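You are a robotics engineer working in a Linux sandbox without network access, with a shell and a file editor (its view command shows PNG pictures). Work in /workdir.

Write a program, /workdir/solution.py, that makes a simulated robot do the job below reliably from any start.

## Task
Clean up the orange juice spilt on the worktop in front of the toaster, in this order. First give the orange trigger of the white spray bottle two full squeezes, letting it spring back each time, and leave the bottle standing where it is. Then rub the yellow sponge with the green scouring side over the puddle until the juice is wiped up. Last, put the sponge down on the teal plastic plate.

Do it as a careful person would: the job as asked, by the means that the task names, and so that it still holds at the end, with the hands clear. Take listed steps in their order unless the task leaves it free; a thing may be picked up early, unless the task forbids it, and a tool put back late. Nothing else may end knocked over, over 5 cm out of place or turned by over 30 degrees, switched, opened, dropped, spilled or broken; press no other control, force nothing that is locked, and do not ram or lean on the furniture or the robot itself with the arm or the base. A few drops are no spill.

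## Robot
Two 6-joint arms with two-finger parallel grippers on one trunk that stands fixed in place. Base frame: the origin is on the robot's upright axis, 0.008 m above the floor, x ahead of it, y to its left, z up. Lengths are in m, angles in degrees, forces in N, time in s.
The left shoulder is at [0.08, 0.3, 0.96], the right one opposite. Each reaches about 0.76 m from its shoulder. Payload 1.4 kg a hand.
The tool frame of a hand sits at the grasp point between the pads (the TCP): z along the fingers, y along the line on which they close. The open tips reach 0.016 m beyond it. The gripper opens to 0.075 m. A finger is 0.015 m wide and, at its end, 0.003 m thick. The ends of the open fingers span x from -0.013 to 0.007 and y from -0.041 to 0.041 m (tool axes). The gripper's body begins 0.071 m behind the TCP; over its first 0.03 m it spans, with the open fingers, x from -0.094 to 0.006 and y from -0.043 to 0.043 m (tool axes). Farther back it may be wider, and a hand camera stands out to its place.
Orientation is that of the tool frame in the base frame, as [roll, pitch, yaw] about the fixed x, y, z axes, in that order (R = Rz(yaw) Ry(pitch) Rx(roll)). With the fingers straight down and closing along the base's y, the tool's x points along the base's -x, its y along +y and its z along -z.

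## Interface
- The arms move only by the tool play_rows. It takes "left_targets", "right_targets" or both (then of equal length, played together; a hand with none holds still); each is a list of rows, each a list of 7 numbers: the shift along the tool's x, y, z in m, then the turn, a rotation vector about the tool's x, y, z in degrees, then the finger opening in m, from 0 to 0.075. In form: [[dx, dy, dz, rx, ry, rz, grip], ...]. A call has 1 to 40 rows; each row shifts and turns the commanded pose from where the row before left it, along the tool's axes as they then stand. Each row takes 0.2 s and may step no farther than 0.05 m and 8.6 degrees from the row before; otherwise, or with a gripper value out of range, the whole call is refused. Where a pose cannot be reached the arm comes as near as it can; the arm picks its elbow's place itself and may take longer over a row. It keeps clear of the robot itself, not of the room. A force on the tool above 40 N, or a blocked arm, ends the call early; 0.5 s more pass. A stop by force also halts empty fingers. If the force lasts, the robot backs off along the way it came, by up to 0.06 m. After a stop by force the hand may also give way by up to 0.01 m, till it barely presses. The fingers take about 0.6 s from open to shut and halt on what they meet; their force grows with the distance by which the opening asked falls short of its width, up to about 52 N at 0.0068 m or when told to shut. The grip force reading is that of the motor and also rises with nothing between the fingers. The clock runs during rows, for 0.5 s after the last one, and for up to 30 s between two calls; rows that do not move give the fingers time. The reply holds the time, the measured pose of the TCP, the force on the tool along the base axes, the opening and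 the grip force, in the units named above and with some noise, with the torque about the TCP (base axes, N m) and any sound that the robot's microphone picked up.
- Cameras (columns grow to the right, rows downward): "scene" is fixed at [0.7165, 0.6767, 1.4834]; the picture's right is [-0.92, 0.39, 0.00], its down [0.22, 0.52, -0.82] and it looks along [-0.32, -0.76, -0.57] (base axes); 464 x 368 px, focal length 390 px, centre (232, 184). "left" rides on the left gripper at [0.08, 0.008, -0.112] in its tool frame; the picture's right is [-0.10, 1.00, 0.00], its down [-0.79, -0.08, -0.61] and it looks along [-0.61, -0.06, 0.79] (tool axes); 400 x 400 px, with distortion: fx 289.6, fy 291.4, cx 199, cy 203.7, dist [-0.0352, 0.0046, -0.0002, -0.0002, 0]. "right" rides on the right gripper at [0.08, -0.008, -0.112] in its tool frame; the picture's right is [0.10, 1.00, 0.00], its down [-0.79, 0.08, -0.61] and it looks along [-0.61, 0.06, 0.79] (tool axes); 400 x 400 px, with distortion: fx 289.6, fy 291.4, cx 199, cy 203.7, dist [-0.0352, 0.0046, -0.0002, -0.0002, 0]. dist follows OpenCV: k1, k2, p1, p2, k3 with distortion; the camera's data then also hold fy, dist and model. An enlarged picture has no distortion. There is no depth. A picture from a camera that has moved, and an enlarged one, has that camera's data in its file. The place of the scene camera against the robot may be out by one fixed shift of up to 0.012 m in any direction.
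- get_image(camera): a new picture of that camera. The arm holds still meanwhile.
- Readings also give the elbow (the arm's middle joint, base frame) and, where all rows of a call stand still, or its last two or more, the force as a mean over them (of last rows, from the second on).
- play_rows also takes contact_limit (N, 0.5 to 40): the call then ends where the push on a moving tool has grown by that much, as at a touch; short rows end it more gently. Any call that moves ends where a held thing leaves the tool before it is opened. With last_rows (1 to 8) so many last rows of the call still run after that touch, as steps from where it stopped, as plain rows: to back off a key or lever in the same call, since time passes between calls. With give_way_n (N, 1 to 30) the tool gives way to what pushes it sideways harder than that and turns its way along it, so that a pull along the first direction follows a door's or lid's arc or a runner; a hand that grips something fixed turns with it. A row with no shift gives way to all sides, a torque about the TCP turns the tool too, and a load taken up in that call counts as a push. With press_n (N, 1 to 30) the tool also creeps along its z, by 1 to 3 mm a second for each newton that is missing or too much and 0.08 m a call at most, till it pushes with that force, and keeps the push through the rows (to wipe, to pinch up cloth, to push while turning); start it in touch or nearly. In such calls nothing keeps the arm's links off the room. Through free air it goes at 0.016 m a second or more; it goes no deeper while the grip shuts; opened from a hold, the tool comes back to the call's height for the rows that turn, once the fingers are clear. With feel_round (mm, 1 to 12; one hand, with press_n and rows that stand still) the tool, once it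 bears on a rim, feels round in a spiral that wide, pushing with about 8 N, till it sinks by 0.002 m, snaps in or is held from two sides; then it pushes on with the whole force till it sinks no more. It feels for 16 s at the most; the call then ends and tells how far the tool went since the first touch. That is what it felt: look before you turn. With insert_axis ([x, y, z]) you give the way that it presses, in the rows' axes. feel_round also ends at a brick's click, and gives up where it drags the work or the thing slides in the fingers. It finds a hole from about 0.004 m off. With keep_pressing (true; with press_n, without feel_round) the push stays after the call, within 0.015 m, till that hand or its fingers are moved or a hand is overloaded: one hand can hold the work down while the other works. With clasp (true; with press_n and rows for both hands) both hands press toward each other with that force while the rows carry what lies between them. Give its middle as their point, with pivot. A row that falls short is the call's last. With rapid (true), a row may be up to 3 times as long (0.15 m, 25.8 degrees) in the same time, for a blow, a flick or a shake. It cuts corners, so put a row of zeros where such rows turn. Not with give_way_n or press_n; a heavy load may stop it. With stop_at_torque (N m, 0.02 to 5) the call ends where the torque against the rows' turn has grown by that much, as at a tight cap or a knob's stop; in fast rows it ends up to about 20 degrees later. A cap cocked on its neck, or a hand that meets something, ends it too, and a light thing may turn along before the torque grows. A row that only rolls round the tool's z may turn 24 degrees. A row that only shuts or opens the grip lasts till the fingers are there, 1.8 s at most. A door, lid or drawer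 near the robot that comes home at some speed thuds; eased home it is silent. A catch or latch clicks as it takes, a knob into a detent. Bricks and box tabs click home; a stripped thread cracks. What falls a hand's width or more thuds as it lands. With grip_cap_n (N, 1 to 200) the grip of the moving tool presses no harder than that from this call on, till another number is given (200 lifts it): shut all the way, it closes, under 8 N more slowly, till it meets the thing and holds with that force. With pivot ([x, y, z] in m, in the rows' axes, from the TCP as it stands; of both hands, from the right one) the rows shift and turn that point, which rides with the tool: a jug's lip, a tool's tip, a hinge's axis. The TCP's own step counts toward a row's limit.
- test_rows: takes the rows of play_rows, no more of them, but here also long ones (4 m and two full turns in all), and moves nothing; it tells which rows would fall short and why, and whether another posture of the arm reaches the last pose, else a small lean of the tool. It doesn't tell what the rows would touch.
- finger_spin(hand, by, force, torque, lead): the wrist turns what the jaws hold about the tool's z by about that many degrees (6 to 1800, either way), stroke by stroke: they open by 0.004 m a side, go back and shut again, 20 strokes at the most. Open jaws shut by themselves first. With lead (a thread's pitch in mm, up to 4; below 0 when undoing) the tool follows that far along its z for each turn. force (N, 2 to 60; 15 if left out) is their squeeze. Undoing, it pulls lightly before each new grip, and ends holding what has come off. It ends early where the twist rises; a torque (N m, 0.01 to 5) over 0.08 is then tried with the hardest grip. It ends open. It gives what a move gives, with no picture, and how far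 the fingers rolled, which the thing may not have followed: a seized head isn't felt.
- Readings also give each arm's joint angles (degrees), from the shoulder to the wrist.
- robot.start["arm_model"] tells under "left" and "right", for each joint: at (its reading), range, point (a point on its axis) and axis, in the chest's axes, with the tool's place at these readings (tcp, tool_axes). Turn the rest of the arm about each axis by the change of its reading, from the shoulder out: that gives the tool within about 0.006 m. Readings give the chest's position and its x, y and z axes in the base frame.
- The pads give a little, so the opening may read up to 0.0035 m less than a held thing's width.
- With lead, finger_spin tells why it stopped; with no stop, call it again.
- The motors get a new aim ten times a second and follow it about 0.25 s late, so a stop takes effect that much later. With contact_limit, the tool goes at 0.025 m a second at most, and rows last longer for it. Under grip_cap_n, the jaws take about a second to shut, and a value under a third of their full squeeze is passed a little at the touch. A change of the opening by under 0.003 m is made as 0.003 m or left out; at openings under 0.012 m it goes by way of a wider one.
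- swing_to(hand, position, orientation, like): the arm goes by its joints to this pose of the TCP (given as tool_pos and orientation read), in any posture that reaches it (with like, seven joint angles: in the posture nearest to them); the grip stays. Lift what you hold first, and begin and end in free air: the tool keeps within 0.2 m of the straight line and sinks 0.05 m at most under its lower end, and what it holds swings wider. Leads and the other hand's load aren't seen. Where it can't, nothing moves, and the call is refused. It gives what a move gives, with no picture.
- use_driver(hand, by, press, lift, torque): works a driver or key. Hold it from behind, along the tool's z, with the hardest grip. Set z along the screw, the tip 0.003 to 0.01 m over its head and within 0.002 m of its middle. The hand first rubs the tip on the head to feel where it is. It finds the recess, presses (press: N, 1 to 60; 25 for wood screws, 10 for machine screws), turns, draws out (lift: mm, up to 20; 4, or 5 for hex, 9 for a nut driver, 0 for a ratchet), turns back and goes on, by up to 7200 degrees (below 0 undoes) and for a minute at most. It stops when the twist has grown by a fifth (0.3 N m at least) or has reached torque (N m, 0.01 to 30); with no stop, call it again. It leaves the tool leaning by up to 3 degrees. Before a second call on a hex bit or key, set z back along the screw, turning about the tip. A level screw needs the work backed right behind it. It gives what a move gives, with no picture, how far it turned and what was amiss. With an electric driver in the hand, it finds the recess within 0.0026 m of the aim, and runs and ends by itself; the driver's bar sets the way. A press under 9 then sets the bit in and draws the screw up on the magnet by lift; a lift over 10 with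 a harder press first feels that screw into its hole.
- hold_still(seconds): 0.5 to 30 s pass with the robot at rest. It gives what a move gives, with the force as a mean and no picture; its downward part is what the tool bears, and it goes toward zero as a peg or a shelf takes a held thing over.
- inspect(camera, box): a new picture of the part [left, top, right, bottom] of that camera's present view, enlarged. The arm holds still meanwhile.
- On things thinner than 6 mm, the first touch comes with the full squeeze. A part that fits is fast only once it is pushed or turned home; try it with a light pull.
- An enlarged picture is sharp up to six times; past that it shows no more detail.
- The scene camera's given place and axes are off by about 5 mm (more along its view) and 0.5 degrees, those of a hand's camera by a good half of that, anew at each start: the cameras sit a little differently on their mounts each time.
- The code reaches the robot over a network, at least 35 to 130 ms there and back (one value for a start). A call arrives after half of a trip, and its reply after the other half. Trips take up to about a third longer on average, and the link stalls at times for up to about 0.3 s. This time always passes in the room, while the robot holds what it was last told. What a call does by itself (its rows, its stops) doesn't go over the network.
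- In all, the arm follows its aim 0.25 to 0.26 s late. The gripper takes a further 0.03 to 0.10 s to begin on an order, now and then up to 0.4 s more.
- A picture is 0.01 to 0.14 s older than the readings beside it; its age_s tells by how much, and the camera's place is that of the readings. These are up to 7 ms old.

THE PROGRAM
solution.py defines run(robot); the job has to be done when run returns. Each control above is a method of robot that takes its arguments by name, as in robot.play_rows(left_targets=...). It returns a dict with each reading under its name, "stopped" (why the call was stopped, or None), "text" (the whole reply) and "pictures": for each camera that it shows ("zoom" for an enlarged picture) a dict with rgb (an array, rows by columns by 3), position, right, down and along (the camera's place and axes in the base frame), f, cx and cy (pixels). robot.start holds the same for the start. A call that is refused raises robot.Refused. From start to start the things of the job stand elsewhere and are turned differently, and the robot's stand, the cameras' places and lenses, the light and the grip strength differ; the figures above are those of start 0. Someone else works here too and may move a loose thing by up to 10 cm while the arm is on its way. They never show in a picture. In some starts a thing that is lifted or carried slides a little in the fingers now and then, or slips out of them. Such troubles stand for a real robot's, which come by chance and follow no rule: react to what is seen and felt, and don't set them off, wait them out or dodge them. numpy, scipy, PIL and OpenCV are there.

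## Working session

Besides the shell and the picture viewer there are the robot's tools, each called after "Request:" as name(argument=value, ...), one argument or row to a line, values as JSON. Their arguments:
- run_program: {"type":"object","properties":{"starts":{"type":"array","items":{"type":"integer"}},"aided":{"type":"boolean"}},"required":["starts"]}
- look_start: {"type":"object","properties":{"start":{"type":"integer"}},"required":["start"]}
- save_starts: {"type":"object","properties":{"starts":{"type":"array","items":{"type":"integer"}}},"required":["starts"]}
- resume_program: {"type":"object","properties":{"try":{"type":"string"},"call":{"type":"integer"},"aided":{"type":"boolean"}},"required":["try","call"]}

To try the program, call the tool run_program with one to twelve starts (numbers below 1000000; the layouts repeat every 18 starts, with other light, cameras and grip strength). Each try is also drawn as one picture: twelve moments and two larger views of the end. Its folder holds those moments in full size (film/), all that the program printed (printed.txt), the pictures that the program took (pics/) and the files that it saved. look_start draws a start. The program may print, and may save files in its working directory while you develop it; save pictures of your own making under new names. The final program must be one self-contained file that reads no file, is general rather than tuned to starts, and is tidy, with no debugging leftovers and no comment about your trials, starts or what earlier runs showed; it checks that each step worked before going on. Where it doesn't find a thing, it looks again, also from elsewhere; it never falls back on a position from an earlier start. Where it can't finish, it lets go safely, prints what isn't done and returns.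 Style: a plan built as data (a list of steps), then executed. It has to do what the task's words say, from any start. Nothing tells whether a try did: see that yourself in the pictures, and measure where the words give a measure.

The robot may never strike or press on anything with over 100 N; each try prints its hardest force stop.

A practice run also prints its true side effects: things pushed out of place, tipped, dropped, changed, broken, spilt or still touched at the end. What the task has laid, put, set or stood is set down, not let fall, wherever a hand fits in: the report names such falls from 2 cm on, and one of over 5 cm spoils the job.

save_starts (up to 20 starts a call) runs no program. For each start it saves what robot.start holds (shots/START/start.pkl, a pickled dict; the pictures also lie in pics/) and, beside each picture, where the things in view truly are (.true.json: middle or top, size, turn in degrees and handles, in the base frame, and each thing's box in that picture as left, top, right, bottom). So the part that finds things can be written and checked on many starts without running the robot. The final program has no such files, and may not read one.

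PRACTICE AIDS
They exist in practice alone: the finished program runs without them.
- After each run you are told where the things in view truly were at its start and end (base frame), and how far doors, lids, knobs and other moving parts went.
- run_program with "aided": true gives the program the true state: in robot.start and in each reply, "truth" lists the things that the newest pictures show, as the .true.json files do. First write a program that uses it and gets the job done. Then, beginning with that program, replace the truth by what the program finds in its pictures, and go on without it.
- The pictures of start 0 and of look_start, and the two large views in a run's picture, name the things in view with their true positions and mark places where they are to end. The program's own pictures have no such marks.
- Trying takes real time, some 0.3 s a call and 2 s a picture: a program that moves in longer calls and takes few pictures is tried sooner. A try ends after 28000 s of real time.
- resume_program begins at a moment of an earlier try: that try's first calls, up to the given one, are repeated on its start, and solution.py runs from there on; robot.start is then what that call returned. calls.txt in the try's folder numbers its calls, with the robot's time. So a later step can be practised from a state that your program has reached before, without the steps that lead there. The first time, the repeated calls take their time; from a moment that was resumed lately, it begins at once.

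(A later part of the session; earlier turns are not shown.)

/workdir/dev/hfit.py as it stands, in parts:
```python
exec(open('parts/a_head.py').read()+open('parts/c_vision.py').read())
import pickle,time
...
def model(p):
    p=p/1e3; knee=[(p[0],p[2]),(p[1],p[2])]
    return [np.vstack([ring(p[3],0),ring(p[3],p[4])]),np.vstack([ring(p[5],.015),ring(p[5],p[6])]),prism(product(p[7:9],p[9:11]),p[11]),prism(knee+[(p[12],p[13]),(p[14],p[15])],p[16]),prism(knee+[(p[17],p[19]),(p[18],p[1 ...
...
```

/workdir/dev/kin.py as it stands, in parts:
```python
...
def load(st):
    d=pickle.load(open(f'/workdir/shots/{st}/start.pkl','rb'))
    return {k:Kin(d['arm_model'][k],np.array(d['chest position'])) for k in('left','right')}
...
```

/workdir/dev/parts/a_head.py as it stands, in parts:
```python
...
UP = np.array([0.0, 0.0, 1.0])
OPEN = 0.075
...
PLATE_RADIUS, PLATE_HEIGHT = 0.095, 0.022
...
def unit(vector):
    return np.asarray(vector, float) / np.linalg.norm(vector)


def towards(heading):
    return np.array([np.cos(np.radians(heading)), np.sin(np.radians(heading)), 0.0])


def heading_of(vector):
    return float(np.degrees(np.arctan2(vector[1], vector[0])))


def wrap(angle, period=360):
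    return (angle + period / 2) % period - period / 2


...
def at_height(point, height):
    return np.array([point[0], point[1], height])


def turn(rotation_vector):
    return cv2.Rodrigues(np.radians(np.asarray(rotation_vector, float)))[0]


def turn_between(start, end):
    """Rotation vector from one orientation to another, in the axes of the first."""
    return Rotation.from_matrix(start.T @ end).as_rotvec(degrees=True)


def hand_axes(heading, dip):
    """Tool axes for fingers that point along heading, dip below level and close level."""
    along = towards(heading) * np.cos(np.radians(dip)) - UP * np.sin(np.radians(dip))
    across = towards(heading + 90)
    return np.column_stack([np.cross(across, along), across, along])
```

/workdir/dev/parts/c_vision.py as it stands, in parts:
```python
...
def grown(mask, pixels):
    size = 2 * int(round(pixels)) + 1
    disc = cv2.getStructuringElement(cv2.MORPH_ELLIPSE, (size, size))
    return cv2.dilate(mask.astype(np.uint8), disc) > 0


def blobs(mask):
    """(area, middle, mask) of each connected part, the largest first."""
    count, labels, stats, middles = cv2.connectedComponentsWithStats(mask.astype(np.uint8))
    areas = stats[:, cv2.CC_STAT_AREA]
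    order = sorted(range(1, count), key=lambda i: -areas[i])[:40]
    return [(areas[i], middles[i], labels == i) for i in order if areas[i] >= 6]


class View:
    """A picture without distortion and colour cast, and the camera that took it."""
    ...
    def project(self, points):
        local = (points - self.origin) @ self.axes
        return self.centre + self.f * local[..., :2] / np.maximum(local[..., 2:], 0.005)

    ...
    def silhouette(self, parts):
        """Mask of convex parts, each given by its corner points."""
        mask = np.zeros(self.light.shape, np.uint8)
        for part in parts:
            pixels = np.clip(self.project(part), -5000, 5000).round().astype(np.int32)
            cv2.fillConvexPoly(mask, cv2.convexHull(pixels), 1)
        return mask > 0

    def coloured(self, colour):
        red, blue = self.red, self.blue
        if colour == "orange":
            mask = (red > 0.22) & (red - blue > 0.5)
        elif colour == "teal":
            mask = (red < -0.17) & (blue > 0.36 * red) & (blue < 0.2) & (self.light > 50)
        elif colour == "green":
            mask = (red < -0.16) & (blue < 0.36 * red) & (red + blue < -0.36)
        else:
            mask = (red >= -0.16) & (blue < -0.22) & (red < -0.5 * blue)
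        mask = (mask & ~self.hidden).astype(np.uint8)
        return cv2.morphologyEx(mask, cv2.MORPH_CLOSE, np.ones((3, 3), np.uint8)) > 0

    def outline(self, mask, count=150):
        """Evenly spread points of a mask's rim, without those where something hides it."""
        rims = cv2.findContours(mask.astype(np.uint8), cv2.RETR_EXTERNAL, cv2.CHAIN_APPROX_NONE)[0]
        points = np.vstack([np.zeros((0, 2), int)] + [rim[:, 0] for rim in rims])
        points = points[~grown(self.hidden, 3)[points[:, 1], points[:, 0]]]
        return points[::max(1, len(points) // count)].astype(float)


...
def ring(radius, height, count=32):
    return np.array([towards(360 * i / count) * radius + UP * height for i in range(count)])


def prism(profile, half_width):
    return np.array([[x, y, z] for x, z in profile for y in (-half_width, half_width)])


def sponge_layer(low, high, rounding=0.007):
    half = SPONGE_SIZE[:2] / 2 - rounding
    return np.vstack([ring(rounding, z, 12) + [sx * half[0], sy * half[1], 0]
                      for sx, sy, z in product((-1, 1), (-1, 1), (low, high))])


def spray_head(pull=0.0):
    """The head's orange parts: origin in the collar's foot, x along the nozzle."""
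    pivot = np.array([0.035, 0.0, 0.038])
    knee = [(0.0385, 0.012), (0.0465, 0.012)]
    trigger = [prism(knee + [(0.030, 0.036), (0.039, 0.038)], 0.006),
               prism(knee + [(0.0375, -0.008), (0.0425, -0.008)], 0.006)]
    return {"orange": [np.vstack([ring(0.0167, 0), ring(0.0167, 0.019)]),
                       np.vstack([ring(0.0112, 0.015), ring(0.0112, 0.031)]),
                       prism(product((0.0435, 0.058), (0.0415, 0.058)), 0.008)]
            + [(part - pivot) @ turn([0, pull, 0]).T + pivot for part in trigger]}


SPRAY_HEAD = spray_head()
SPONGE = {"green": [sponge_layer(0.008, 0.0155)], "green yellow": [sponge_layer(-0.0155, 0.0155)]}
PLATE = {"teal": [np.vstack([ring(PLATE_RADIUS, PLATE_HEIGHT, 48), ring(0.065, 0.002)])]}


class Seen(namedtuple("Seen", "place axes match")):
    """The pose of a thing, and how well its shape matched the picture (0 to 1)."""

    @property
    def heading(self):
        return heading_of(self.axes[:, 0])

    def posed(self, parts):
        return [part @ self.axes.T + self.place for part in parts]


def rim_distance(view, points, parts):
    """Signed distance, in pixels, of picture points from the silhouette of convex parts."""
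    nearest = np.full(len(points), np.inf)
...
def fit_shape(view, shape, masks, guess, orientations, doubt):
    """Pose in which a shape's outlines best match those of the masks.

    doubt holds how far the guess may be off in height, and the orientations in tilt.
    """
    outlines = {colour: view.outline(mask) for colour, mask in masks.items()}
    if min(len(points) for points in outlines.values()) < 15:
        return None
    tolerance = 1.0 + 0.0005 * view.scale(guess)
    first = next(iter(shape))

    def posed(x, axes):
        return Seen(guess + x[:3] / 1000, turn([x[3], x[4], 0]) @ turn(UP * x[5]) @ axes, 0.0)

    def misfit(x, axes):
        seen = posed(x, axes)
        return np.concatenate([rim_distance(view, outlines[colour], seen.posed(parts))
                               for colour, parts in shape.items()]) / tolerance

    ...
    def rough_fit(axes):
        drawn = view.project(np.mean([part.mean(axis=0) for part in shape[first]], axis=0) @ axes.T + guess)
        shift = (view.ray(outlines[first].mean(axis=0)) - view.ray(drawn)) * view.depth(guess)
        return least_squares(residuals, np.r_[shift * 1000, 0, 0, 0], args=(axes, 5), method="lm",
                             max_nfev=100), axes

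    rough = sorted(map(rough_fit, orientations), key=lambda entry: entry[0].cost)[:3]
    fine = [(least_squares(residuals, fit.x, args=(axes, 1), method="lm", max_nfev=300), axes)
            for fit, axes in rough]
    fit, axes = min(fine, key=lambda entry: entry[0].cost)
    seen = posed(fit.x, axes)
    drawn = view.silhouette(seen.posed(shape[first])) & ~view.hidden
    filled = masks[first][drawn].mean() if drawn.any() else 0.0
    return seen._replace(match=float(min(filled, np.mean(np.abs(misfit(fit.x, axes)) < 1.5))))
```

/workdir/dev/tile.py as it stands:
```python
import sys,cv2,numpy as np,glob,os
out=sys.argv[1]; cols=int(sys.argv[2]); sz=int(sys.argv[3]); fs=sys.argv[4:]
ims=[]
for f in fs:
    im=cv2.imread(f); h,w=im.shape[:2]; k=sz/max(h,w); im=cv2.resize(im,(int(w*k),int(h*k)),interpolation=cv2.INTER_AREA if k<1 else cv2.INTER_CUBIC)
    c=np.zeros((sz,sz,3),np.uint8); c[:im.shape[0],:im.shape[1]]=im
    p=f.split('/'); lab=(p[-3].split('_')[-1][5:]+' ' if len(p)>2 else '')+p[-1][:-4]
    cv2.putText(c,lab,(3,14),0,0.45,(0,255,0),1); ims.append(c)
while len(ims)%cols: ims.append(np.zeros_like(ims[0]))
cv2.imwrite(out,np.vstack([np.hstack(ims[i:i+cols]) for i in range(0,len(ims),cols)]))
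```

View /workdir/dev/t.png

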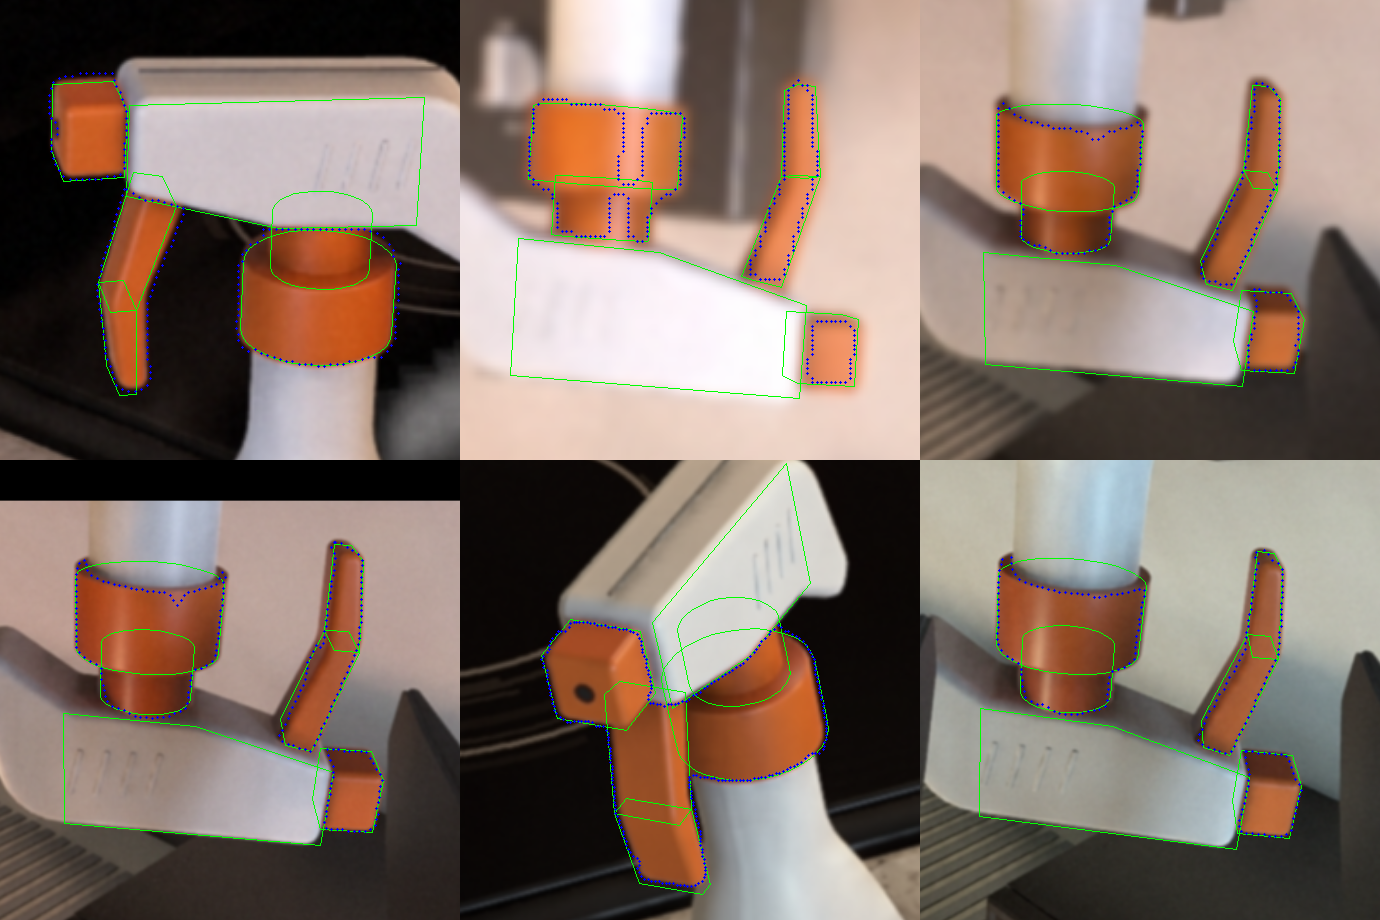

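```bash
cd /workdir/dev; cat > parts/b_arm.py <<'E'
# ---------------------------------------------------------------- arms

class Kinematics:
    """A swivel, three parallel pitch joints, and a wrist that yaws and rolls."""

    def __init__(self, model, start):
        chest, chest_axes = np.array(start["chest position"]), np.array(start["chest axes"])
        self.at, self.limits = np.array(model["at"]), np.array(model["range"])
        self.points = points = np.array(model["point"]) @ chest_axes + chest
        self.hinges = hinges = np.array(model["axis"]) @ chest_axes
        self.place = np.array(model["tcp"]) @ chest_axes + chest
        self.axes = (np.array(model["tool_axes"]) @ chest_axes).T
        wrist = points[6] + hinges[6] * ((points[5] - points[6]) @ hinges[6])
        self.wrist = self.axes.T @ (wrist - self.place)
        self.links = np.linalg.norm([points[3] - points[1], points[4] - points[3], wrist - points[4]], axis=1)
        self.shoulder_offset = (points[1] - points[0]) @ np.cross(hinges[1], UP)
        self.senses = np.sign([hinges[0][2], 1, 0, 1, 1, hinges[5] @ np.cross(wrist - points[4], hinges[1]),
                               hinges[6] @ self.axes[:, 2]])
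        self.zeros = np.zeros(7)
        self.zeros = self.at - self.joints(self.place, self.axes)
        self.limits[2] = -360, 360
        self.limits[3, 0] = self.zeros[3] + 6

    def pose(self, joints):
        place, axes = self.place, self.axes
        for point, hinge, angle in list(zip(self.points, self.hinges, joints - self.at))[::-1]:
            swing = turn(hinge * angle)
            place, axes = point + swing @ (place - point), swing @ axes
        return place, axes

    def joints(self, place, axes):
        """Joint readings for a pose; too far away, the elbow comes out straight."""
        upper, fore, hand = self.links
        wrist = place + axes @ self.wrist
        swivel = heading_of(wrist - self.points[0])
        out, side = towards(swivel), towards(swivel + 90)
        link = unit(axes[:, 2] - side * (axes[:, 2] @ side))
        hinge = np.cross(link, side)
        reach = (wrist - link * hand - self.points[0]) @ out - self.shoulder_offset
        rise = (wrist - link * hand - self.points[1]) @ UP
        elbow = np.arccos(np.clip((reach ** 2 + rise ** 2 - upper ** 2 - fore ** 2) / (2 * upper * fore), -1, 1))
        shoulder = np.arctan2(reach, rise) - np.arctan2(fore * np.sin(elbow), upper + fore * np.cos(elbow))
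        pitch = wrap(np.arctan2(link @ out, link[2]) - shoulder - elbow, 2 * np.pi)
        yaw = np.arcsin(np.clip(axes[:, 2] @ side, -1, 1))
        roll = np.arctan2(axes[:, 1] @ hinge, -axes[:, 0] @ hinge)
        return self.zeros + self.senses * np.r_[swivel, np.degrees([shoulder, 0, elbow, pitch, yaw, roll])]

    def slack(self, place, axes):
        """Degrees left to the nearest joint limit; below zero where the pose is out of reach."""
        joints = self.joints(place, axes)
        return min((joints - self.limits[:, 0]).min(), (self.limits[:, 1] - joints).min())


class Arm:
    """One arm: its readings, and the pose that it has been told to take."""

    def __init__(self, robot, side):
        self.robot, self.side = robot, side
        self.kinematics = Kinematics(robot.start["arm_model"][side], robot.start)
        self.base = self.kinematics.points[0]
        self.read(robot.start)
        self.aim, self.aim_axes, self.opening = self.place, self.axes, OPEN
        self.mount_votes = None

    def read(self, reply):
        self.place = np.array(reply[self.side + "_tool_pos"])
        self.axes = Rotation.from_euler("xyz", reply[self.side + "_orientation"], degrees=True).as_matrix()
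        self.force = np.array(reply[self.side + "_force"])
        self.width = reply[self.side + "_gripper_width"]
        self.squeeze = reply[self.side + "_grasp_force"]

    def bearing(self, point):
        return heading_of(point - self.base)

    def reaches(self, poses, slack=1.0):
        return all(self.kinematics.slack(*pose) >= slack for pose in poses)

    def follow(self, poses, openings=None, **options):
        """Play one row for each pose. False if the arm was stopped or fell short."""
        openings = [self.opening] * len(poses) if openings is None else openings
        rows = []
        for (place, axes), opening in zip(poses, openings):
            shift, twist = self.aim_axes.T @ (place - self.aim), turn_between(self.aim_axes, axes)
            rows.append([float(value) for value in (*shift, *twist, opening)])
            self.aim, self.aim_axes, self.opening = place, axes, opening
        for first in range(0, len(rows), 40):
            reply = self.robot.play_rows(**{self.side + "_targets": rows[first:first + 40]}, **options)
            self.read(reply)
            if reply["stopped"] or "out of reach" in reply["text"]:
                self.aim, self.aim_axes = self.place, self.axes
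                return False
        return True

    def line(self, place, axes=None, speed=0.1):
        return straight((self.aim, self.aim_axes), (place, self.aim_axes if axes is None else axes), speed)

    def move(self, place, axes=None, speed=0.1, **options):
        return self.follow(self.line(place, axes, speed), **options)

    def grip(self, opening, **options):
        return self.follow([(self.aim, self.aim_axes)] * 3, [opening] * 3, **options)

    def arc(self, start, end):
        """Poses that the hand passes when all joints turn evenly."""
        limits = self.kinematics.limits
        first, last = (np.clip(self.kinematics.joints(*pose), limits[:, 0] + 1, limits[:, 1] - 1)
                       for pose in (start, end))
        count = int(np.abs(last - first).max() / 4) + 2
        stations = [start] + [self.kinematics.pose(q) for q in np.linspace(first, last, count)[1:-1]] + [end]
        return [pose for a, b in zip(stations, stations[1:]) for pose in straight(a, b, 0.22)]


def straight(start, end, speed):
    """Poses, one for each row, on the straight way between two poses."""
    twist = turn_between(start[1], end[1])
    count = int(max(np.linalg.norm(end[0] - start[0]) / (0.2 * speed), np.linalg.norm(twist) / 7)) + 1
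    return [(start[0] + (end[0] - start[0]) * share, start[1] @ turn(twist * share))
            for share in np.arange(1, count + 1) / count]


E
python3 - <<'E'
s=open('parts/c_vision.py').read()
a=s.index("    def coloured(self, colour):"); b=s.index("    def outline(")
s=s[:a]+'''    def coloured(self, colour):
        """Mask of a colour, with its rim where the colour has half its strength."""
        red, blue = self.red, self.blue
        r, g, b = (np.exp(self.logs[..., 1] + tint) for tint in (red, 0, blue))
        if colour == "orange":
            sure, strength = (red > 0.2) & (red - blue > 0.42), r - (g + b) / 2
        elif colour == "teal":
            sure, strength = (red < -0.17) & (blue > 0.36 * red) & (blue < 0.2) & (self.light > 50), g - r
        elif colour == "green":
            sure, strength = (red < -0.16) & (blue < 0.36 * red) & (red + blue < -0.36), g - np.maximum(r, b)
        else:
            sure, strength = (red >= -0.16) & (blue < -0.22) & (red < -0.5 * blue), np.minimum(r, g) - b
        sure = cv2.morphologyEx(sure.astype(np.uint8), cv2.MORPH_OPEN, np.ones((2, 2), np.uint8))
        peak = cv2.dilate(strength * sure, np.ones((7, 7), np.uint8))
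        return closed(grown(sure, 2) & (strength > 0.45 * peak), 1) & ~self.hidden

'''+s[b:]
s=s.replace('''def blobs(mask):''','''def closed(mask, pixels):
    return ~grown(~grown(mask, pixels), pixels)


def blobs(mask):''')
a=s.index("def spray_head("); b=s.index("class Seen(")
s=s[:a]+'''def spray_head(pull=0.0):
    """The head's orange parts: origin in the collar's foot, x along the nozzle."""
    pivot = np.array([0.035, 0.0, 0.038])
    knee = [(0.0407, 0.0112), (0.0472, 0.0112)]
    trigger = [prism(knee + [(0.033, 0.035), (0.040, 0.0365)], 0.007),
               prism(knee + [(0.040, -0.0084), (0.0447, -0.0084)], 0.007)]
    collar = np.vstack([ring(0.0165, 0), ring(0.0165, 0.0165)])
    stem = np.vstack([ring(0.0108, 0.015), ring(0.0108, 0.0283)])
    nozzle = prism(product((0.045, 0.058), (0.0422, 0.0575)), 0.0077)
    return Shape({"orange": [collar, stem, nozzle]
                  + [(part - pivot) @ turn([0, pull, 0]).T + pivot for part in trigger]}, head_covers)


def head_covers(eye):
    """White parts in front of the orange ones, as seen from eye."""
    flank = [(-0.018, 0.029), (0.012, 0.030), (0.045, 0.0395), (0.045, 0.06), (-0.018, 0.058)]
    covers = [np.array([[x, np.copysign(0.011, eye[1]), z] for x, z in flank])]
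    if eye[2] < 0:
        covers.append(np.vstack([ring(0.0138, -0.03), ring(0.0138, 0.0015)]))
    return covers


Shape = namedtuple("Shape", "parts covers", defaults=[lambda eye: []])
SPRAY_HEAD = spray_head()
SPONGE = Shape({"green": [sponge_layer(0.008, 0.0155)], "all": [sponge_layer(-0.0155, 0.0155)]})
PLATE = Shape({"teal": [np.vstack([ring(PLATE_RADIUS, PLATE_HEIGHT, 48), ring(0.065, 0.002)])]})


'''+s[b:]
s=s.replace('''        return [part @ self.axes.T + self.place for part in parts]
''','''        return [part @ self.axes.T + self.place for part in parts]

    def covers(self, shape, view):
        return self.posed(shape.covers(self.axes.T @ (view.origin - self.place)))
''')
s=s.replace("first = next(iter(shape))","first = next(iter(shape.parts))")
s=s.replace('''        return np.concatenate([rim_distance(view, outlines[colour], seen.posed(parts))
                               for colour, parts in shape.items()]) / tolerance''','''        covers = seen.covers(shape, view)
        return np.concatenate([np.maximum(rim_distance(view, outlines[colour], seen.posed(parts)),
                                          1 - rim_distance(view, outlines[colour], covers))
                               for colour, parts in shape.parts.items()]) / tolerance''')
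s=s.replace("shape[first]","shape.parts[first]").replace("& ~view.hidden\n    filled","& ~view.silhouette(seen.covers(shape, view)) & ~view.hidden\n    filled")
s+='''# ---------------------------------------------------------------- hand cameras

FINGER_OUTLINE = np.array([[-0.0439, 0.038, -0.036], [-0.0055, 0.038, 0.0154], [0.0056, 0.038, 0.0155],
                           [0.0056, 0.0402, 0.0155], [0.0082, 0.0438, -0.0148], [0.0095, 0.0486, -0.031]])
FINGER_ROOT = np.array([[-0.09, 0.038, -0.071], [0.013, 0.038, -0.071], [0.013, 0.066, -0.071]])
PALM = np.array(list(product((-0.094, 0.015), (-0.12, 0.12), (-0.062, -0.1))))
MOUNT_SHIFTS = np.array(list(product(np.arange(-7, 7.1, 0.5), np.arange(-7, 7.1, 0.5), range(-11, 12)))) / 1000


def hand_view(arm):
    """Picture of the hand's camera, whose place is set right by the open fingers in it."""
    view = View(arm.robot.get_image(camera=arm.side)["pictures"][arm.side])

    def fingers(points):
        return [(points - [0, (OPEN - arm.width) / 2, 0]) * [1, side, 1] @ arm.axes.T + arm.place
                for side in (-1, 1)]

    if arm.width > OPEN - 0.001:
        votes = sum(edge_votes(view, start, end) for finger in fingers(FINGER_OUTLINE)
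                    for start, end in zip(finger, finger[1:]))
        arm.mount_votes = votes if arm.mount_votes is None else arm.mount_votes + votes
    if arm.mount_votes is not None:
        view.origin = view.origin - view.axes @ MOUNT_SHIFTS[np.argsort(arm.mount_votes)[-8:]].mean(axis=0)
    gripper = (fingers(FINGER_OUTLINE[:5]) + fingers(np.vstack([FINGER_OUTLINE[[0, 4, 5]], FINGER_ROOT]))
               + [PALM @ arm.axes.T + arm.place])
    view.hidden |= grown(view.silhouette(gripper), 2)
    return view


def edge_votes(view, start, end):
    """Contrast across a straight edge, for each shift that the camera may have on its mount."""
    run = view.project(end) - view.project(start)
    count = int(min(np.linalg.norm(run), 25)) + 1
    points = start + (end - start) * (np.arange(count)[:, None] + 0.5) / count
    pixels = view.project(points + (MOUNT_SHIFTS @ view.axes.T)[:, None])
    sides = [cv2.remap(view.logs, (pixels + side * unit([-run[1], run[0]])).astype(np.float32), None,
                       cv2.INTER_LINEAR) for side in (-1, 1)]
    return np.sqrt(np.linalg.norm(sides[0] - sides[1], axis=-1)).sum(axis=1)


# ---------------------------------------------------------------- finding things

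FIXED_CAMERA, HAND_CAMERA = (0.006, 0.5), (0.03, 2.5)


def headings(*angles):
    return [turn(UP * angle) for angle in angles]


def fit_head(view, guess, orientations, doubt, shape=SPRAY_HEAD):
    scale, mask = view.scale(guess), np.zeros_like(view.hidden)
    for area, middle, blob in blobs(closed(view.coloured("orange"), 0.002 * scale)):
        if np.linalg.norm(middle - view.project(guess + UP * 0.025)) < 0.085 * scale and 2e-5 < area / scale ** 2 < 3e-3:
            mask |= blob
    return fit_shape(view, shape, {"orange": mask}, guess, orientations, doubt)


'''
open('parts/c_vision.py','w').write(s)
E
cat > dbg.py <<'E'

import pickle as _pk, atexit as _ae
np.set_printoptions(suppress=True,linewidth=220,precision=4)
class Spy:
    def __init__(s,r): s._r=r; s.start=r.start; s.Refused=r.Refused; s.log=[('start',{},r.start)]; s.txt=[]
    def __getattr__(s,n):
        def f(**k):
            r=getattr(s._r,n)(**k); s.log.append((n,k,r))
            if n=='play_rows':
                sd='left' if 'left_targets' in k else 'right'
                ex=[l for l in r['text'].split('\n') if not l.startswith(('time','left_','right_','chest')) and 'joints allow' not in l]
                s.say(f"#{len(s.log)-1} t={r['time']} {sd[0]} n={len(k[sd+'_targets'])}",r[sd+'_tool_pos'],'F',r[sd+'_force'],'w',r[sd+'_gripper_width'],r[sd+'_grasp_force'],'q',[round(x) for x in r[sd+'_joint angles']],{a:b for a,b in k.items() if 'targets' not in a} or '',r['stopped'] or '',ex or '')
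            else: s.say(f"#{len(s.log)-1}",n,k)
            return r
        return f
    def say(s,*a): s.txt.append(' '.join(str(x) for x in a))
    def close(s):
        open('trace.txt','w').write('\n'.join(s.txt)+'\n'); _pk.dump(s.log,open('log.pkl','wb'))
def thing(r,name):
    return next((t for t in r['truth'] if t['name'].endswith(name)),None)
_run=run
def run(robot):
    global say
    spy=Spy(robot); say=spy.say
    try: _run(spy)
    finally: spy.close()
E
cat > e3.py <<'E'
def park(arm,az):
    arm.move(arm.aim+UP*max(0,0.96-arm.aim[2])-towards(arm.bearing(arm.aim))*0.02)
    arm.follow(arm.arc((arm.aim,arm.aim_axes),(at_height(arm.base+towards(az)*0.27,1.08),hand_axes(az,60))))
def run(robot):
    s=robot.start; L,R=Arm(robot,'left'),Arm(robot,'right')
    b=thing(s,'spray bottle'); nz=b['yaw']+180
    g0=g=np.array([*b['centre'][:2],b['foot_top_z'][0]+.21])-towards(nz)*.0025
    park(L,60); park(R,0)
    A=hand_axes(nz-90+8,5); head=Seen(g,turn(UP*nz),1)
    def target(back):
        return head.place+head.axes@[0.0154,0,-0.006]-A[:,2]*back
    for i,back in enumerate((0.10,0.06,0.04,0.04,0.02,0.004)):
        if i==0: R.follow(R.arc((R.aim,R.aim_axes),(target(back),A)))
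        else: R.move(R.aim+target(back)-R.place,speed=0.05)
        v=hand_view(R); head=fit_head(v,head.place,headings(nz),HAND_CAMERA)
        say('head',(head.place-g0)*1e3,round(head.heading-nz,1),np.degrees(head.axes[:2,2]),head.match,'off',R.axes.T@(target(back)-R.place)*1e3,'mount',MOUNT_SHIFTS[R.mount_votes.argmax()]*1e3)
    p0=R.aim
    for w in (0.066,0.062,0.058,0.054,0.050,0.046,0.042,0.036,0.05,0.06,0.075):
        sh=-towards(nz)*np.clip((0.064-w)/2,0,0.0055)
        R.follow([(p0+sh,A)]*3,[w]*3)
        if w in(0.054,0.036,0.075):
            v=hand_view(R); say([round(fit_head(v,head.place,headings(nz),HAND_CAMERA,spray_head(a)).match,2) for a in (0,5,10,15,20,25)])
    R.move(R.aim-A[:,2]*0.08)
E
cat parts/a_head.py parts/b_arm.py parts/c_vision.py e3.py dbg.py > ../solution.py
```

```text
(no output)
```

Request:
run_program(
  starts=[5],
  aided=true,
)

```text
start 5: the program ran to its end; ended at 44 s after 31 calls; force stops 0; side effects: sponge was laid on the spill, not wiped over it; picture: runs/008_start5/film.png
truly, at the start (base frame, m): second spray bottle trigger middle [0.55, -0.267, 1.132], turned to -0.0 degrees (shut 0.0, open 20.0); sponge middle [0.64, 0.03, 0.923]; plastic plate middle [0.608, 0.226, 0.917], turned 167.0 degrees; spray bottle middle [0.524, -0.293, 1.041], turned -135.0 degrees; egg cup middle [0.666, -0.378, 0.934], turned -95.0 degrees; pot cupboard right door middle [0.426, -0.262, 0.479], turned to 0.0 degrees (shut 0.0, open 105.0)
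truly, at the end (base frame, m): second spray bottle trigger middle [0.559, -0.267, 1.132], turned to -0.0 degrees (shut 0.0, open 20.0); sponge middle [0.64, 0.03, 0.923]; plastic plate middle [0.608, 0.226, 0.917], turned 167.0 degrees; spray bottle middle [0.529, -0.288, 1.041], turned -145.0 degrees; egg cup middle [0.666, -0.378, 0.934], turned -95.0 degrees; right toaster lever middle [0.829, -0.14, 1.038], slid to -0.0 (shut 0.0, open 0.068); left browning slider middle [0.743, 0.002, 0.95], slid to 0.027 (shut 0.0, open 0.054); toaster middle [0.866, -0.076, 1.002], turned -95.0 degrees; left toaster lever middle [0.841, -0.007, 1.038], slid to -0.0 (shut 0.0, open 0.068)
truly, parts that move: second spray bottle trigger turns from 0 (shut) to 20 (open) degrees: -0 at the start, -0 to 20 on the way, -0 at the end; pot cupboard right door turns from 0 (shut) to 105 (open) degrees: 0 at the start, 0 to 0 on the way, 0 at the end; right toaster lever slides from 0 (shut) to 68 (open) mm: -0 at the start, -0 to -0 on the way, -0 at the end; left browning slider slides from 0 (shut) to 54 (open) mm: 27 at the start, 27 to 27 on the way, 27 at the end; left toaster lever slides from 0 (shut) to 68 (open) mm: -0 at the start, -0 to -0 on the way, -0 at the end
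```

```bash
cd /workdir; D=$(ls -d runs/* | tail -1); cat $D/trace.txt | grep -v get_image; python3 dev/tile.py dev/t.png 3 400 $(ls $D/pics/*.png | tail -n 6)
```

```text
#1 t=1.4 l n=4 [0.2843, 0.3021, 0.9544] F [0.7, 0.6, -2.9] w 0.075 0.0 q [0, 0, 0, 111, 70, 90, 0]   
#2 t=5.1 l n=15 [0.1962, 0.5295, 1.075] F [1.0, -1.1, -2.8] w 0.075 0.0 q [-59, -14, 0, 97, 69, 90, 0]   
#3 t=6.5 r n=4 [0.2832, -0.3018, 0.9555] F [1.6, 0.6, -0.4] w 0.075 0.1 q [0, 0, 0, 110, 70, 90, 0]   
#4 t=8.7 r n=8 [0.3275, -0.3006, 1.0747] F [0.0, -0.6, -2.9] w 0.075 0.1 q [0, -14, 0, 97, 69, 90, 0]   
#5 t=13.1 r n=19 [0.4532, -0.2261, 1.123] F [-1.0, -2.0, 0.1] w 0.075 0.0 q [33, -6, 0, 116, -6, 159, 13]   
head [14.328   1.1204 -9.1081] 0.2 [-1.1449  1.0795] 0.9139784946236559 off [12.5839 11.2987 11.027 ] mount [ 1.  -2.5 -4. ]
#7 t=15.5 r n=6 [0.4981, -0.246, 1.0996] F [-4.9, -1.6, -2.8] w 0.075 0.0 q [26, 1, 0, 114, -14, 153, 10]   
head [14.0132 -1.9436 -8.139 ] -0.5 [-1.2499  1.572 ] 0.9289548468582255 off [-7.7325 -2.3977  2.983 ] mount [ 1. -2. -5.]
#9 t=17.3 r n=3 [0.515, -0.2614, 1.1072] F [-4.8, -0.8, -2.1] w 0.075 0.0 q [23, 3, 0, 111, -14, 149, 9]   
head [12.7254 -1.6856 -8.1147] -1.4 [-1.469   1.4005] 0.9339762611275965 off [ 1.7979 -0.8178  0.0744] mount [ 0.5 -2.  -5. ]
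#11 t=18.7 r n=1 [0.5154, -0.2617, 1.1074] F [-2.9, -0.4, 0.7] w 0.075 0.2 q [23, 3, 0, 111, -14, 149, 9]   
head [12.4701 -1.412  -8.3692] -1.3 [-1.4426  1.3027] 0.936870547776959 off [ 2.3169 -0.7493 -0.7956] mount [ 0.5 -2.  -5. ]
#13 t=20.4 r n=2 [0.5279, -0.2746, 1.1007] F [-4.8, -0.3, -1.2] w 0.075 0.0 q [20, 4, 0, 111, -16, 147, 8]   
head [12.7669 -1.9561 -7.6449] -1.1 [-0.991   1.0964] 0.9356855739169272 off [-3.5358  1.7658  1.3067] mount [ 0.5 -2.5 -4. ]
#15 t=22.0 r n=2 [0.5425, -0.2851, 1.1017] F [-8.8, -1.2, -2.8] w 0.075 0.1 q [18, 7, 0, 108, -16, 145, 7]   
head [ 22.6024 -10.5476  -3.8621] -0.2 [-0.1809  0.724 ] 0.912109375 off [-5.821   0.4924 11.7952] mount [ 0.5 -2.5 -4. ]
#17 t=24.0 r n=3 [0.5434, -0.2846, 1.1021] F [-2.4, -0.2, -1.3] w 0.066 0.1 q [18, 7, 0, 108, -16, 144, 7]   
#18 t=25.2 r n=3 [0.5431, -0.2847, 1.1021] F [-4.3, -0.9, -0.2] w 0.0628 4.7 q [18, 7, 0, 108, -15, 144, 7]   
#19 t=26.5 r n=3 [0.5421, -0.2853, 1.1022] F [0.0, 0.8, 0.2] w 0.0583 8.2 q [18, 7, 0, 108, -15, 145, 7]   
#20 t=27.7 r n=3 [0.542, -0.2868, 1.1016] F [0.5, 1.3, 0.4] w 0.055 10.0 q [18, 7, 0, 108, -15, 145, 7]   ['heard: click']
[0.59, 0.59, 0.59, 0.58, 0.58, 0.59]
#22 t=30.4 r n=3 [0.5415, -0.2883, 1.1013] F [1.6, 1.3, 0.6] w 0.051 10.8 q [18, 7, 0, 108, -16, 145, 6]   
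#23 t=31.9 r n=3 [0.5405, -0.2894, 1.101] F [1.3, 0.8, 0.4] w 0.0484 19.6 q [17, 7, 0, 108, -16, 145, 6]   
#24 t=33.3 r n=3 [0.5402, -0.291, 1.1003] F [1.3, 0.7, 1.3] w 0.0466 33.2 q [17, 7, 0, 108, -16, 145, 5]   
#25 t=34.5 r n=3 [0.5396, -0.2922, 1.1003] F [0.6, -0.5, 0.2] w 0.046 53.1 q [17, 7, 0, 108, -15, 145, 5]   
[0.61, 0.67, 0.67, 0.67, 0.67, 0.69]
#27 t=38.5 r n=3 [0.5407, -0.2905, 1.0995] F [1.6, 0.5, 0.6] w 0.0512 7.5 q [17, 7, 0, 109, -16, 145, 5]   ['heard: click']
#28 t=39.7 r n=3 [0.5427, -0.2854, 1.0963] F [-4.0, -1.6, -2.8] w 0.0601 0.0 q [18, 7, 0, 108, -15, 144, 7]   
#29 t=41.0 r n=3 [0.5447, -0.2843, 1.0978] F [-3.6, -1.6, -2.3] w 0.075 0.1 q [18, 7, 0, 108, -16, 144, 7]   
[0.92, 0.88, 0.79, 0.61, 0.57, 0.53]
#31 t=44.4 r n=4 [0.4895, -0.2334, 1.1103] F [4.8, 1.6, 1.5] w 0.075 0.1 q [29, 0, 0, 113, -12, 155, 10]   
```

View /workdir/dev/t.png

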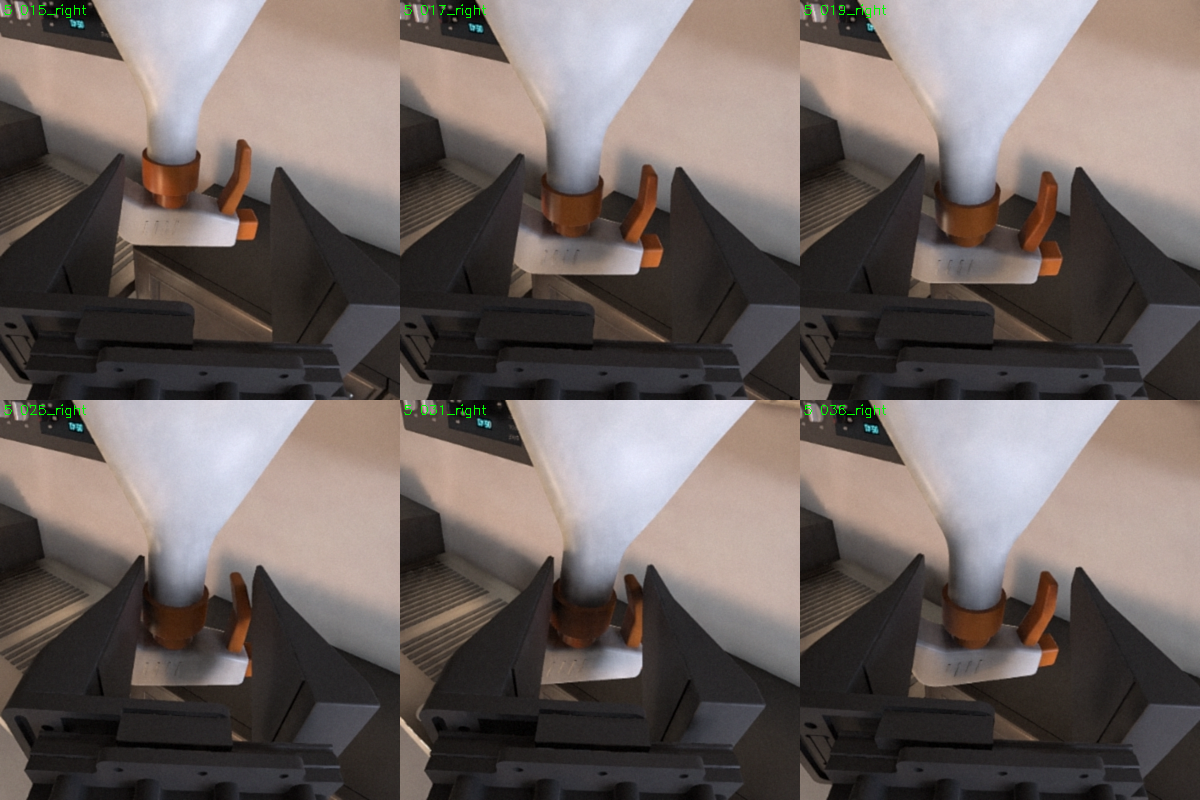

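```bash
cd /workdir/dev; cat > tb.py <<'E'
import pickle,sys
L=pickle.load(open(sys.argv[1]+'/log.pkl','rb'))
for i,(n,k,r) in enumerate(L):
    if r.get('truth') and r['pictures']:
        T={t['name']:t for t in r['truth']}; o=[]
        for nm in sys.argv[2:]:
            for kk,t in T.items():
                if kk.endswith(nm): o+=[nm]+[t[a] for a in('centre','yaw','tilt','now','top_z') if a in t]
        print(i,n,*o)
E
python3 tb.py ../runs/008_start5 bottle trigger
```

```text
0 start bottle [0.524, -0.293, 1.041] -135.0 0 trigger [0.55, -0.267, 1.132] -0.0
6 get_image bottle [0.524, -0.293, 1.041] -135.0 0 trigger [0.55, -0.267, 1.132] -0.0
8 get_image bottle [0.524, -0.293, 1.041] -135.0 0 trigger [0.55, -0.267, 1.132] -0.0
10 get_image bottle [0.524, -0.293, 1.041] -135.0 0 trigger [0.55, -0.267, 1.132] -0.0
12 get_image bottle [0.524, -0.293, 1.041] -135.0 0 trigger [0.55, -0.267, 1.132] -0.0
14 get_image bottle [0.524, -0.293, 1.041] -135.0 0 trigger [0.55, -0.267, 1.132] -0.0
16 get_image bottle [0.528, -0.297, 1.042] -135.0 2 trigger [0.557, -0.273, 1.132] -0.0
21 get_image bottle [0.53, -0.295, 1.042] -137.0 2 trigger [0.555, -0.275, 1.132] 13.0
26 get_image bottle [0.532, -0.297, 1.043] -146.0 4 trigger [0.558, -0.288, 1.133] 20.0
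30 get_image bottle [0.535, -0.295, 1.042] -145.0 4 trigger [0.569, -0.279, 1.132] -0.0
```

```bash
cd /workdir; head -6 runs/005_start5/printed.txt | cut -c1-120; cd dev; cat > e4.py <<'E'
def park(arm,az):
    arm.move(arm.aim+UP*max(0,0.96-arm.aim[2])-towards(arm.bearing(arm.aim))*0.02)
    arm.follow(arm.arc((arm.aim,arm.aim_axes),(at_height(arm.base+towards(az)*0.27,1.08),hand_axes(az,60))))
def run(robot):
    s=robot.start; L,R=Arm(robot,'left'),Arm(robot,'right')
    b=thing(s,'spray bottle'); nz=b['yaw']+180
    g0=g=np.array([*b['centre'][:2],b['foot_top_z'][0]+.21])-towards(nz)*.0025
    park(R,0)
    A=hand_axes(nz-90+3,-8); head=Seen(g,turn(UP*nz),1)
    def target(back,u,z):
        return head.place+head.axes@[u,back,z]-A[:,2]*0.008
    def look(tag):
        v=hand_view(R); h=fit_head(v,head.place,headings(nz),HAND_CAMERA); t=thing(robot.log[-1][2],'spray bottle') or {}
        say('>',tag,((h.place-g0)*1e3).round(1),round(h.heading-nz,1),round(h.match,2),'pad in head',(h.axes.T@(R.place+R.axes[:,2]*.008-h.place)*1e3).round(1),'err',((R.place-R.aim)*1e3).round(1),t.get('centre'),t.get('yaw'),t.get('tilt'))
        return h
    R.follow(R.arc((R.aim,R.aim_axes),(target(.09,.015,0),A))); head=look('far')
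    for u,z in ((.0145,0),(.0145,.004),(.0145,-.004),(.0145,.008),(.0145,-.008),(.0145,.012),(.0145,-.012)):
        for i in range(2):
            R.move(target(.03,u,z)+(R.aim-R.place)*i*.7,speed=0.05); head=look((u,z))
        R.move(R.aim+target(0,u,z)-R.place,speed=0.03); look('in')
        if z in(0,.008): say(0); zoom(robot,g0,.07)
        R.move(R.aim+head.axes[:,1]*0.045,speed=0.05)
def zoom(robot,X,rad):
    v=View(robot.start['pictures']['scene']); u,vv=v.project(X); h=max(31,rad*v.scale(X)); w=h*464/368
    return robot.inspect(camera='scene',box=[int(max(0,u-w)),int(max(0,vv-h)),int(min(464,u+w)),int(min(368,vv+h))])
E
cat parts/a_head.py parts/b_arm.py parts/c_vision.py e4.py dbg.py > ../solution.py
```

```text
 right t 1.9 p [ 0.3029 -0.3013  0.9835] err mm [-2.2 -0.1 -6.5] rot [-0.   0.8 -0.1] F [-1.1 -0.1 -3.2] T [-0.01, -0.06
 right t 3.7 p [ 0.338  -0.2509  1.095 ] err mm [-2.  -0.9 -5. ] rot [-0.3  1.3  0.1] F [-0.3 -1.  -3.4] T [-0.02, 0.03,
zero right t 4.5 p [ 0.3379 -0.2509  1.095 ] err mm [-2.1 -0.9 -5. ] rot [-0.3  1.3  0.1] F [-0.9 -2.  -1.2] T [0.0, 0.0
zero right t 5.3 p [ 0.3379 -0.2509  1.095 ] err mm [-2.1 -0.9 -5. ] rot [-0.3  1.3  0.1] F [-0.8  0.1 -1.8] T [-0.05, 0
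zero right t 6.1 p [ 0.3379 -0.2509  1.095 ] err mm [-2.1 -0.9 -5. ] rot [-0.3  1.3  0.1] F [-0.2 -0.4 -2.1] T [0.0, 0.0
up right t 6.9 p [ 0.34   -0.2505  1.1031] err mm [-0.  -0.5 -0.9] rot [-0.   0.1  0.1] F [-1.7 -1.1 -3.2] T [0.03, -0.0
```

Request:
run_program(
  starts=[7],
  aided=true,
)

```text
start 7: the program ran to its end; ended at 59 s after 55 calls; force stops 0; side effects: sponge was laid on the spill, not wiped over it; picture: runs/009_start7/film.png
truly, at the start (base frame, m): second spray bottle trigger middle [0.631, -0.203, 1.145], turned to -0.0 degrees (shut 0.0, open 20.0); sponge middle [0.521, 0.062, 0.936]; plastic plate middle [0.563, 0.252, 0.931], turned 67.0 degrees; spray bottle middle [0.61, -0.233, 1.055], turned -125.0 degrees; egg cup middle [0.764, -0.291, 0.947], turned -85.0 degrees; pot cupboard right door middle [0.507, -0.221, 0.492], turned to 0.0 degrees (shut 0.0, open 105.0); pot cupboard left door middle [0.468, 0.198, 0.492], turned to 0.0 degrees (shut 0.0, open 105.0)
truly, at the end (base frame, m): second spray bottle trigger middle [0.63, -0.203, 1.145], turned to -0.0 degrees (shut 0.0, open 20.0); sponge middle [0.521, 0.062, 0.936]; plastic plate middle [0.563, 0.252, 0.931], turned 67.0 degrees; spray bottle middle [0.61, -0.234, 1.055], turned -124.0 degrees; egg cup middle [0.764, -0.291, 0.947], turned -85.0 degrees; right cancel key middle [0.819, -0.034, 1.114], slid to -0.0 (shut 0.0, open 0.002); right browning slider middle [0.783, -0.037, 0.964], slid to 0.027 (shut 0.0, open 0.054); right toaster lever middle [0.882, -0.028, 1.051], slid to -0.0 (shut 0.0, open 0.068); left cancel key middle [0.806, 0.099, 1.114], slid to -0.0 (shut 0.0, open 0.002); left browning slider middle [0.771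, 0.096, 0.964], slid to 0.027 (shut 0.0, open 0.054); toaster middle [0.906, 0.041, 1.016], turned -85.0 degrees; left toaster lever middle [0.87, 0.105, 1.051], slid to -0.0 (shut 0.0, open 0.068); pot cupboard left door middle [0.468, 0.198, 0.492], turned to 0.0 degrees (shut 0.0, open 105.0)
truly, parts that move: second spray bottle trigger turns from 0 (shut) to 20 (open) degrees: -0 at the start, -0 to -0 on the way, -0 at the end; pot cupboard right door turns from 0 (shut) to 105 (open) degrees: 0 at the start, 0 to 0 on the way, 0 at the end; pot cupboard left door turns from 0 (shut) to 105 (open) degrees: 0 at the start, 0 to 0 on the way, 0 at the end; right cancel key slides from 0 (shut) to 2 (open) mm: -0 at the start, -0 to -0 on the way, -0 at the end; right browning slider slides from 0 (shut) to 54 (open) mm: 27 at the start, 27 to 27 on the way, 27 at the end; left cancel key slides from 0 (shut) to 2 (open) mm: -0 at the start, -0 to -0 on the way, -0 at the end; right toaster lever slides from 0 (shut) to 68 (open) mm: -0 at the start, -0 to -0 on the way, -0 at the end; left browning slider slides from 0 (shut) to 54 (open) mm: 27 at the start, 27 to 27 on the way, 27 at the end
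```

```bash
cd /workdir; D=$(ls -d runs/* | tail -1); grep '^>' $D/trace.txt; python3 dev/tile.py dev/t.png 3 440 $(ls $D/pics/*zoom.png) $(ls $D/pics/*right.png | sed -n 5p)
```

```text
> far [4.1 0.3 3.4] 1.5 0.94 pad in head [12.8 91.8  6.8] err [-0.4 -2.2  6. ] [0.61, -0.233, 1.055] -125.0 0
> (0.0145, 0) [ 2.7 -2.1  2.1] -1.0 0.91 pad in head [12.6 33.7  3.3] err [-4.4 -0.9  1.5] [0.61, -0.233, 1.055] -125.0 0
> (0.0145, 0) [ 2.7 -2.7  2.6] -1.3 0.92 pad in head [15.  30.9 -0.5] err [-3.2 -0.2  0.9] [0.61, -0.233, 1.055] -125.0 0
> in [ 6.5 -5.2  3.5] -0.2 0.92 pad in head [14.3  6.  -0.6] err [-4.6  0.8  0.8] [0.611, -0.234, 1.055] -125.0 1
> (0.0145, 0.004) [ 2.1 -2.5  3. ] -0.8 0.92 pad in head [15.2 31.3 -4.4] err [-1.   1.3 -7.9] [0.61, -0.233, 1.055] -125.0 0
> (0.0145, 0.004) [ 2.  -3.   3.9] -1.1 0.92 pad in head [15.1 30.1 -1.9] err [ -0.    1.  -10.3] [0.61, -0.233, 1.055] -125.0 0
> in [ 14.3 -10.9   4.6] -1.0 0.93 pad in head [12.2 17.   8.6] err [-2.9  1.1 -5.2] [0.617, -0.238, 1.056] -124.0 4
> (0.0145, -0.004) [ 2.3 -2.7  2.9] -0.1 0.91 pad in head [13.7 31.3  3.3] err [-2.   0.3  6.4] [0.61, -0.233, 1.055] -124.0 0
> (0.0145, -0.004) [ 2.1 -2.9  2.3] -0.9 0.91 pad in head [13.7 30.7 -1.4] err [-2.3  0.1  6. ] [0.61, -0.233, 1.055] -124.0 0
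> in [ 2.1 -3.2  3.6] -0.1 0.89 pad in head [13.5  0.5 -8.5] err [-3.2 -0.6  2.6] [0.61, -0.233, 1.055] -124.0 0
> (0.0145, 0.008) [ 1.8 -2.6  3.2] -1.0 0.88 pad in head [14.5 30.  -3. ] err [ 0.5  0.1 -9.9] [0.61, -0.233, 1.055] -124.0 0
> (0.0145, 0.008) [ 1.6 -1.7  3.6] -0.0 0.93 pad in head [14.5 29.3  4.7] err [ 0.5  0.2 -9.5] [0.61, -0.233, 1.055] -124.0 0
> in [ 16.5 -11.5   5. ] -0.1 0.93 pad in head [12.3 21.4 15.9] err [-3.4  0.7 -0.4] [0.618, -0.238, 1.056] -124.0 4
> (0.0145, -0.008) [ 1.5 -2.2  2. ] -0.9 0.9 pad in head [12.9 32.2 -0.3] err [-2.7 -0.1  5.7] [0.61, -0.233, 1.055] -124.0 0
> (0.0145, -0.008) [ 1.6 -2.7  2.5] -0.4 0.91 pad in head [15.3 30.7 -7.2] err [-2.2  0.3  5.3] [0.61, -0.233, 1.055] -124.0 0
> in [ 2.1 -3.4  3.7] 0.4 0.89 pad in head [ 14.4   1.3 -11. ] err [-2.9  0.3  3.3] [0.61, -0.233, 1.055] -124.0 0
> (0.0145, 0.012) [ 1.8 -2.9  3.8] 0.0 0.89 pad in head [16.4 30.9  1.2] err [ 1.   1.5 -9.2] [0.61, -0.233, 1.055] -124.0 0
> (0.0145, 0.012) [ 2.2 -3.2  3.3] 0.3 0.93 pad in head [15.1 30.6 10.9] err [ 0.9  1.5 -8. ] [0.61, -0.233, 1.055] -124.0 0
> in [ 18.4 -13.    5.1] -0.1 0.93 pad in head [10.7 22.1 18.8] err [-2.9  0.8  0.5] [0.618, -0.239, 1.056] -124.0 4
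> (0.0145, -0.012) [ 1.6 -2.9  2.7] 0.1 0.88 pad in head [13.7 30.8 -5.8] err [-1.9  0.2  5.2] [0.61, -0.234, 1.055] -124.0 0
> (0.0145, -0.012) [ 1.4 -2.6  2.6] -0.4 0.9 pad in head [14.  30.2 -9.3] err [-1.8  0.3  6.1] [0.61, -0.234, 1.055] -124.0 0
> in [ 0.8 -3.   2.9] -0.2 0.84 pad in head [ 14.9  -0.  -15.6] err [-2.1  0.4  2.9] [0.61, -0.234, 1.055] -124.0 0
```

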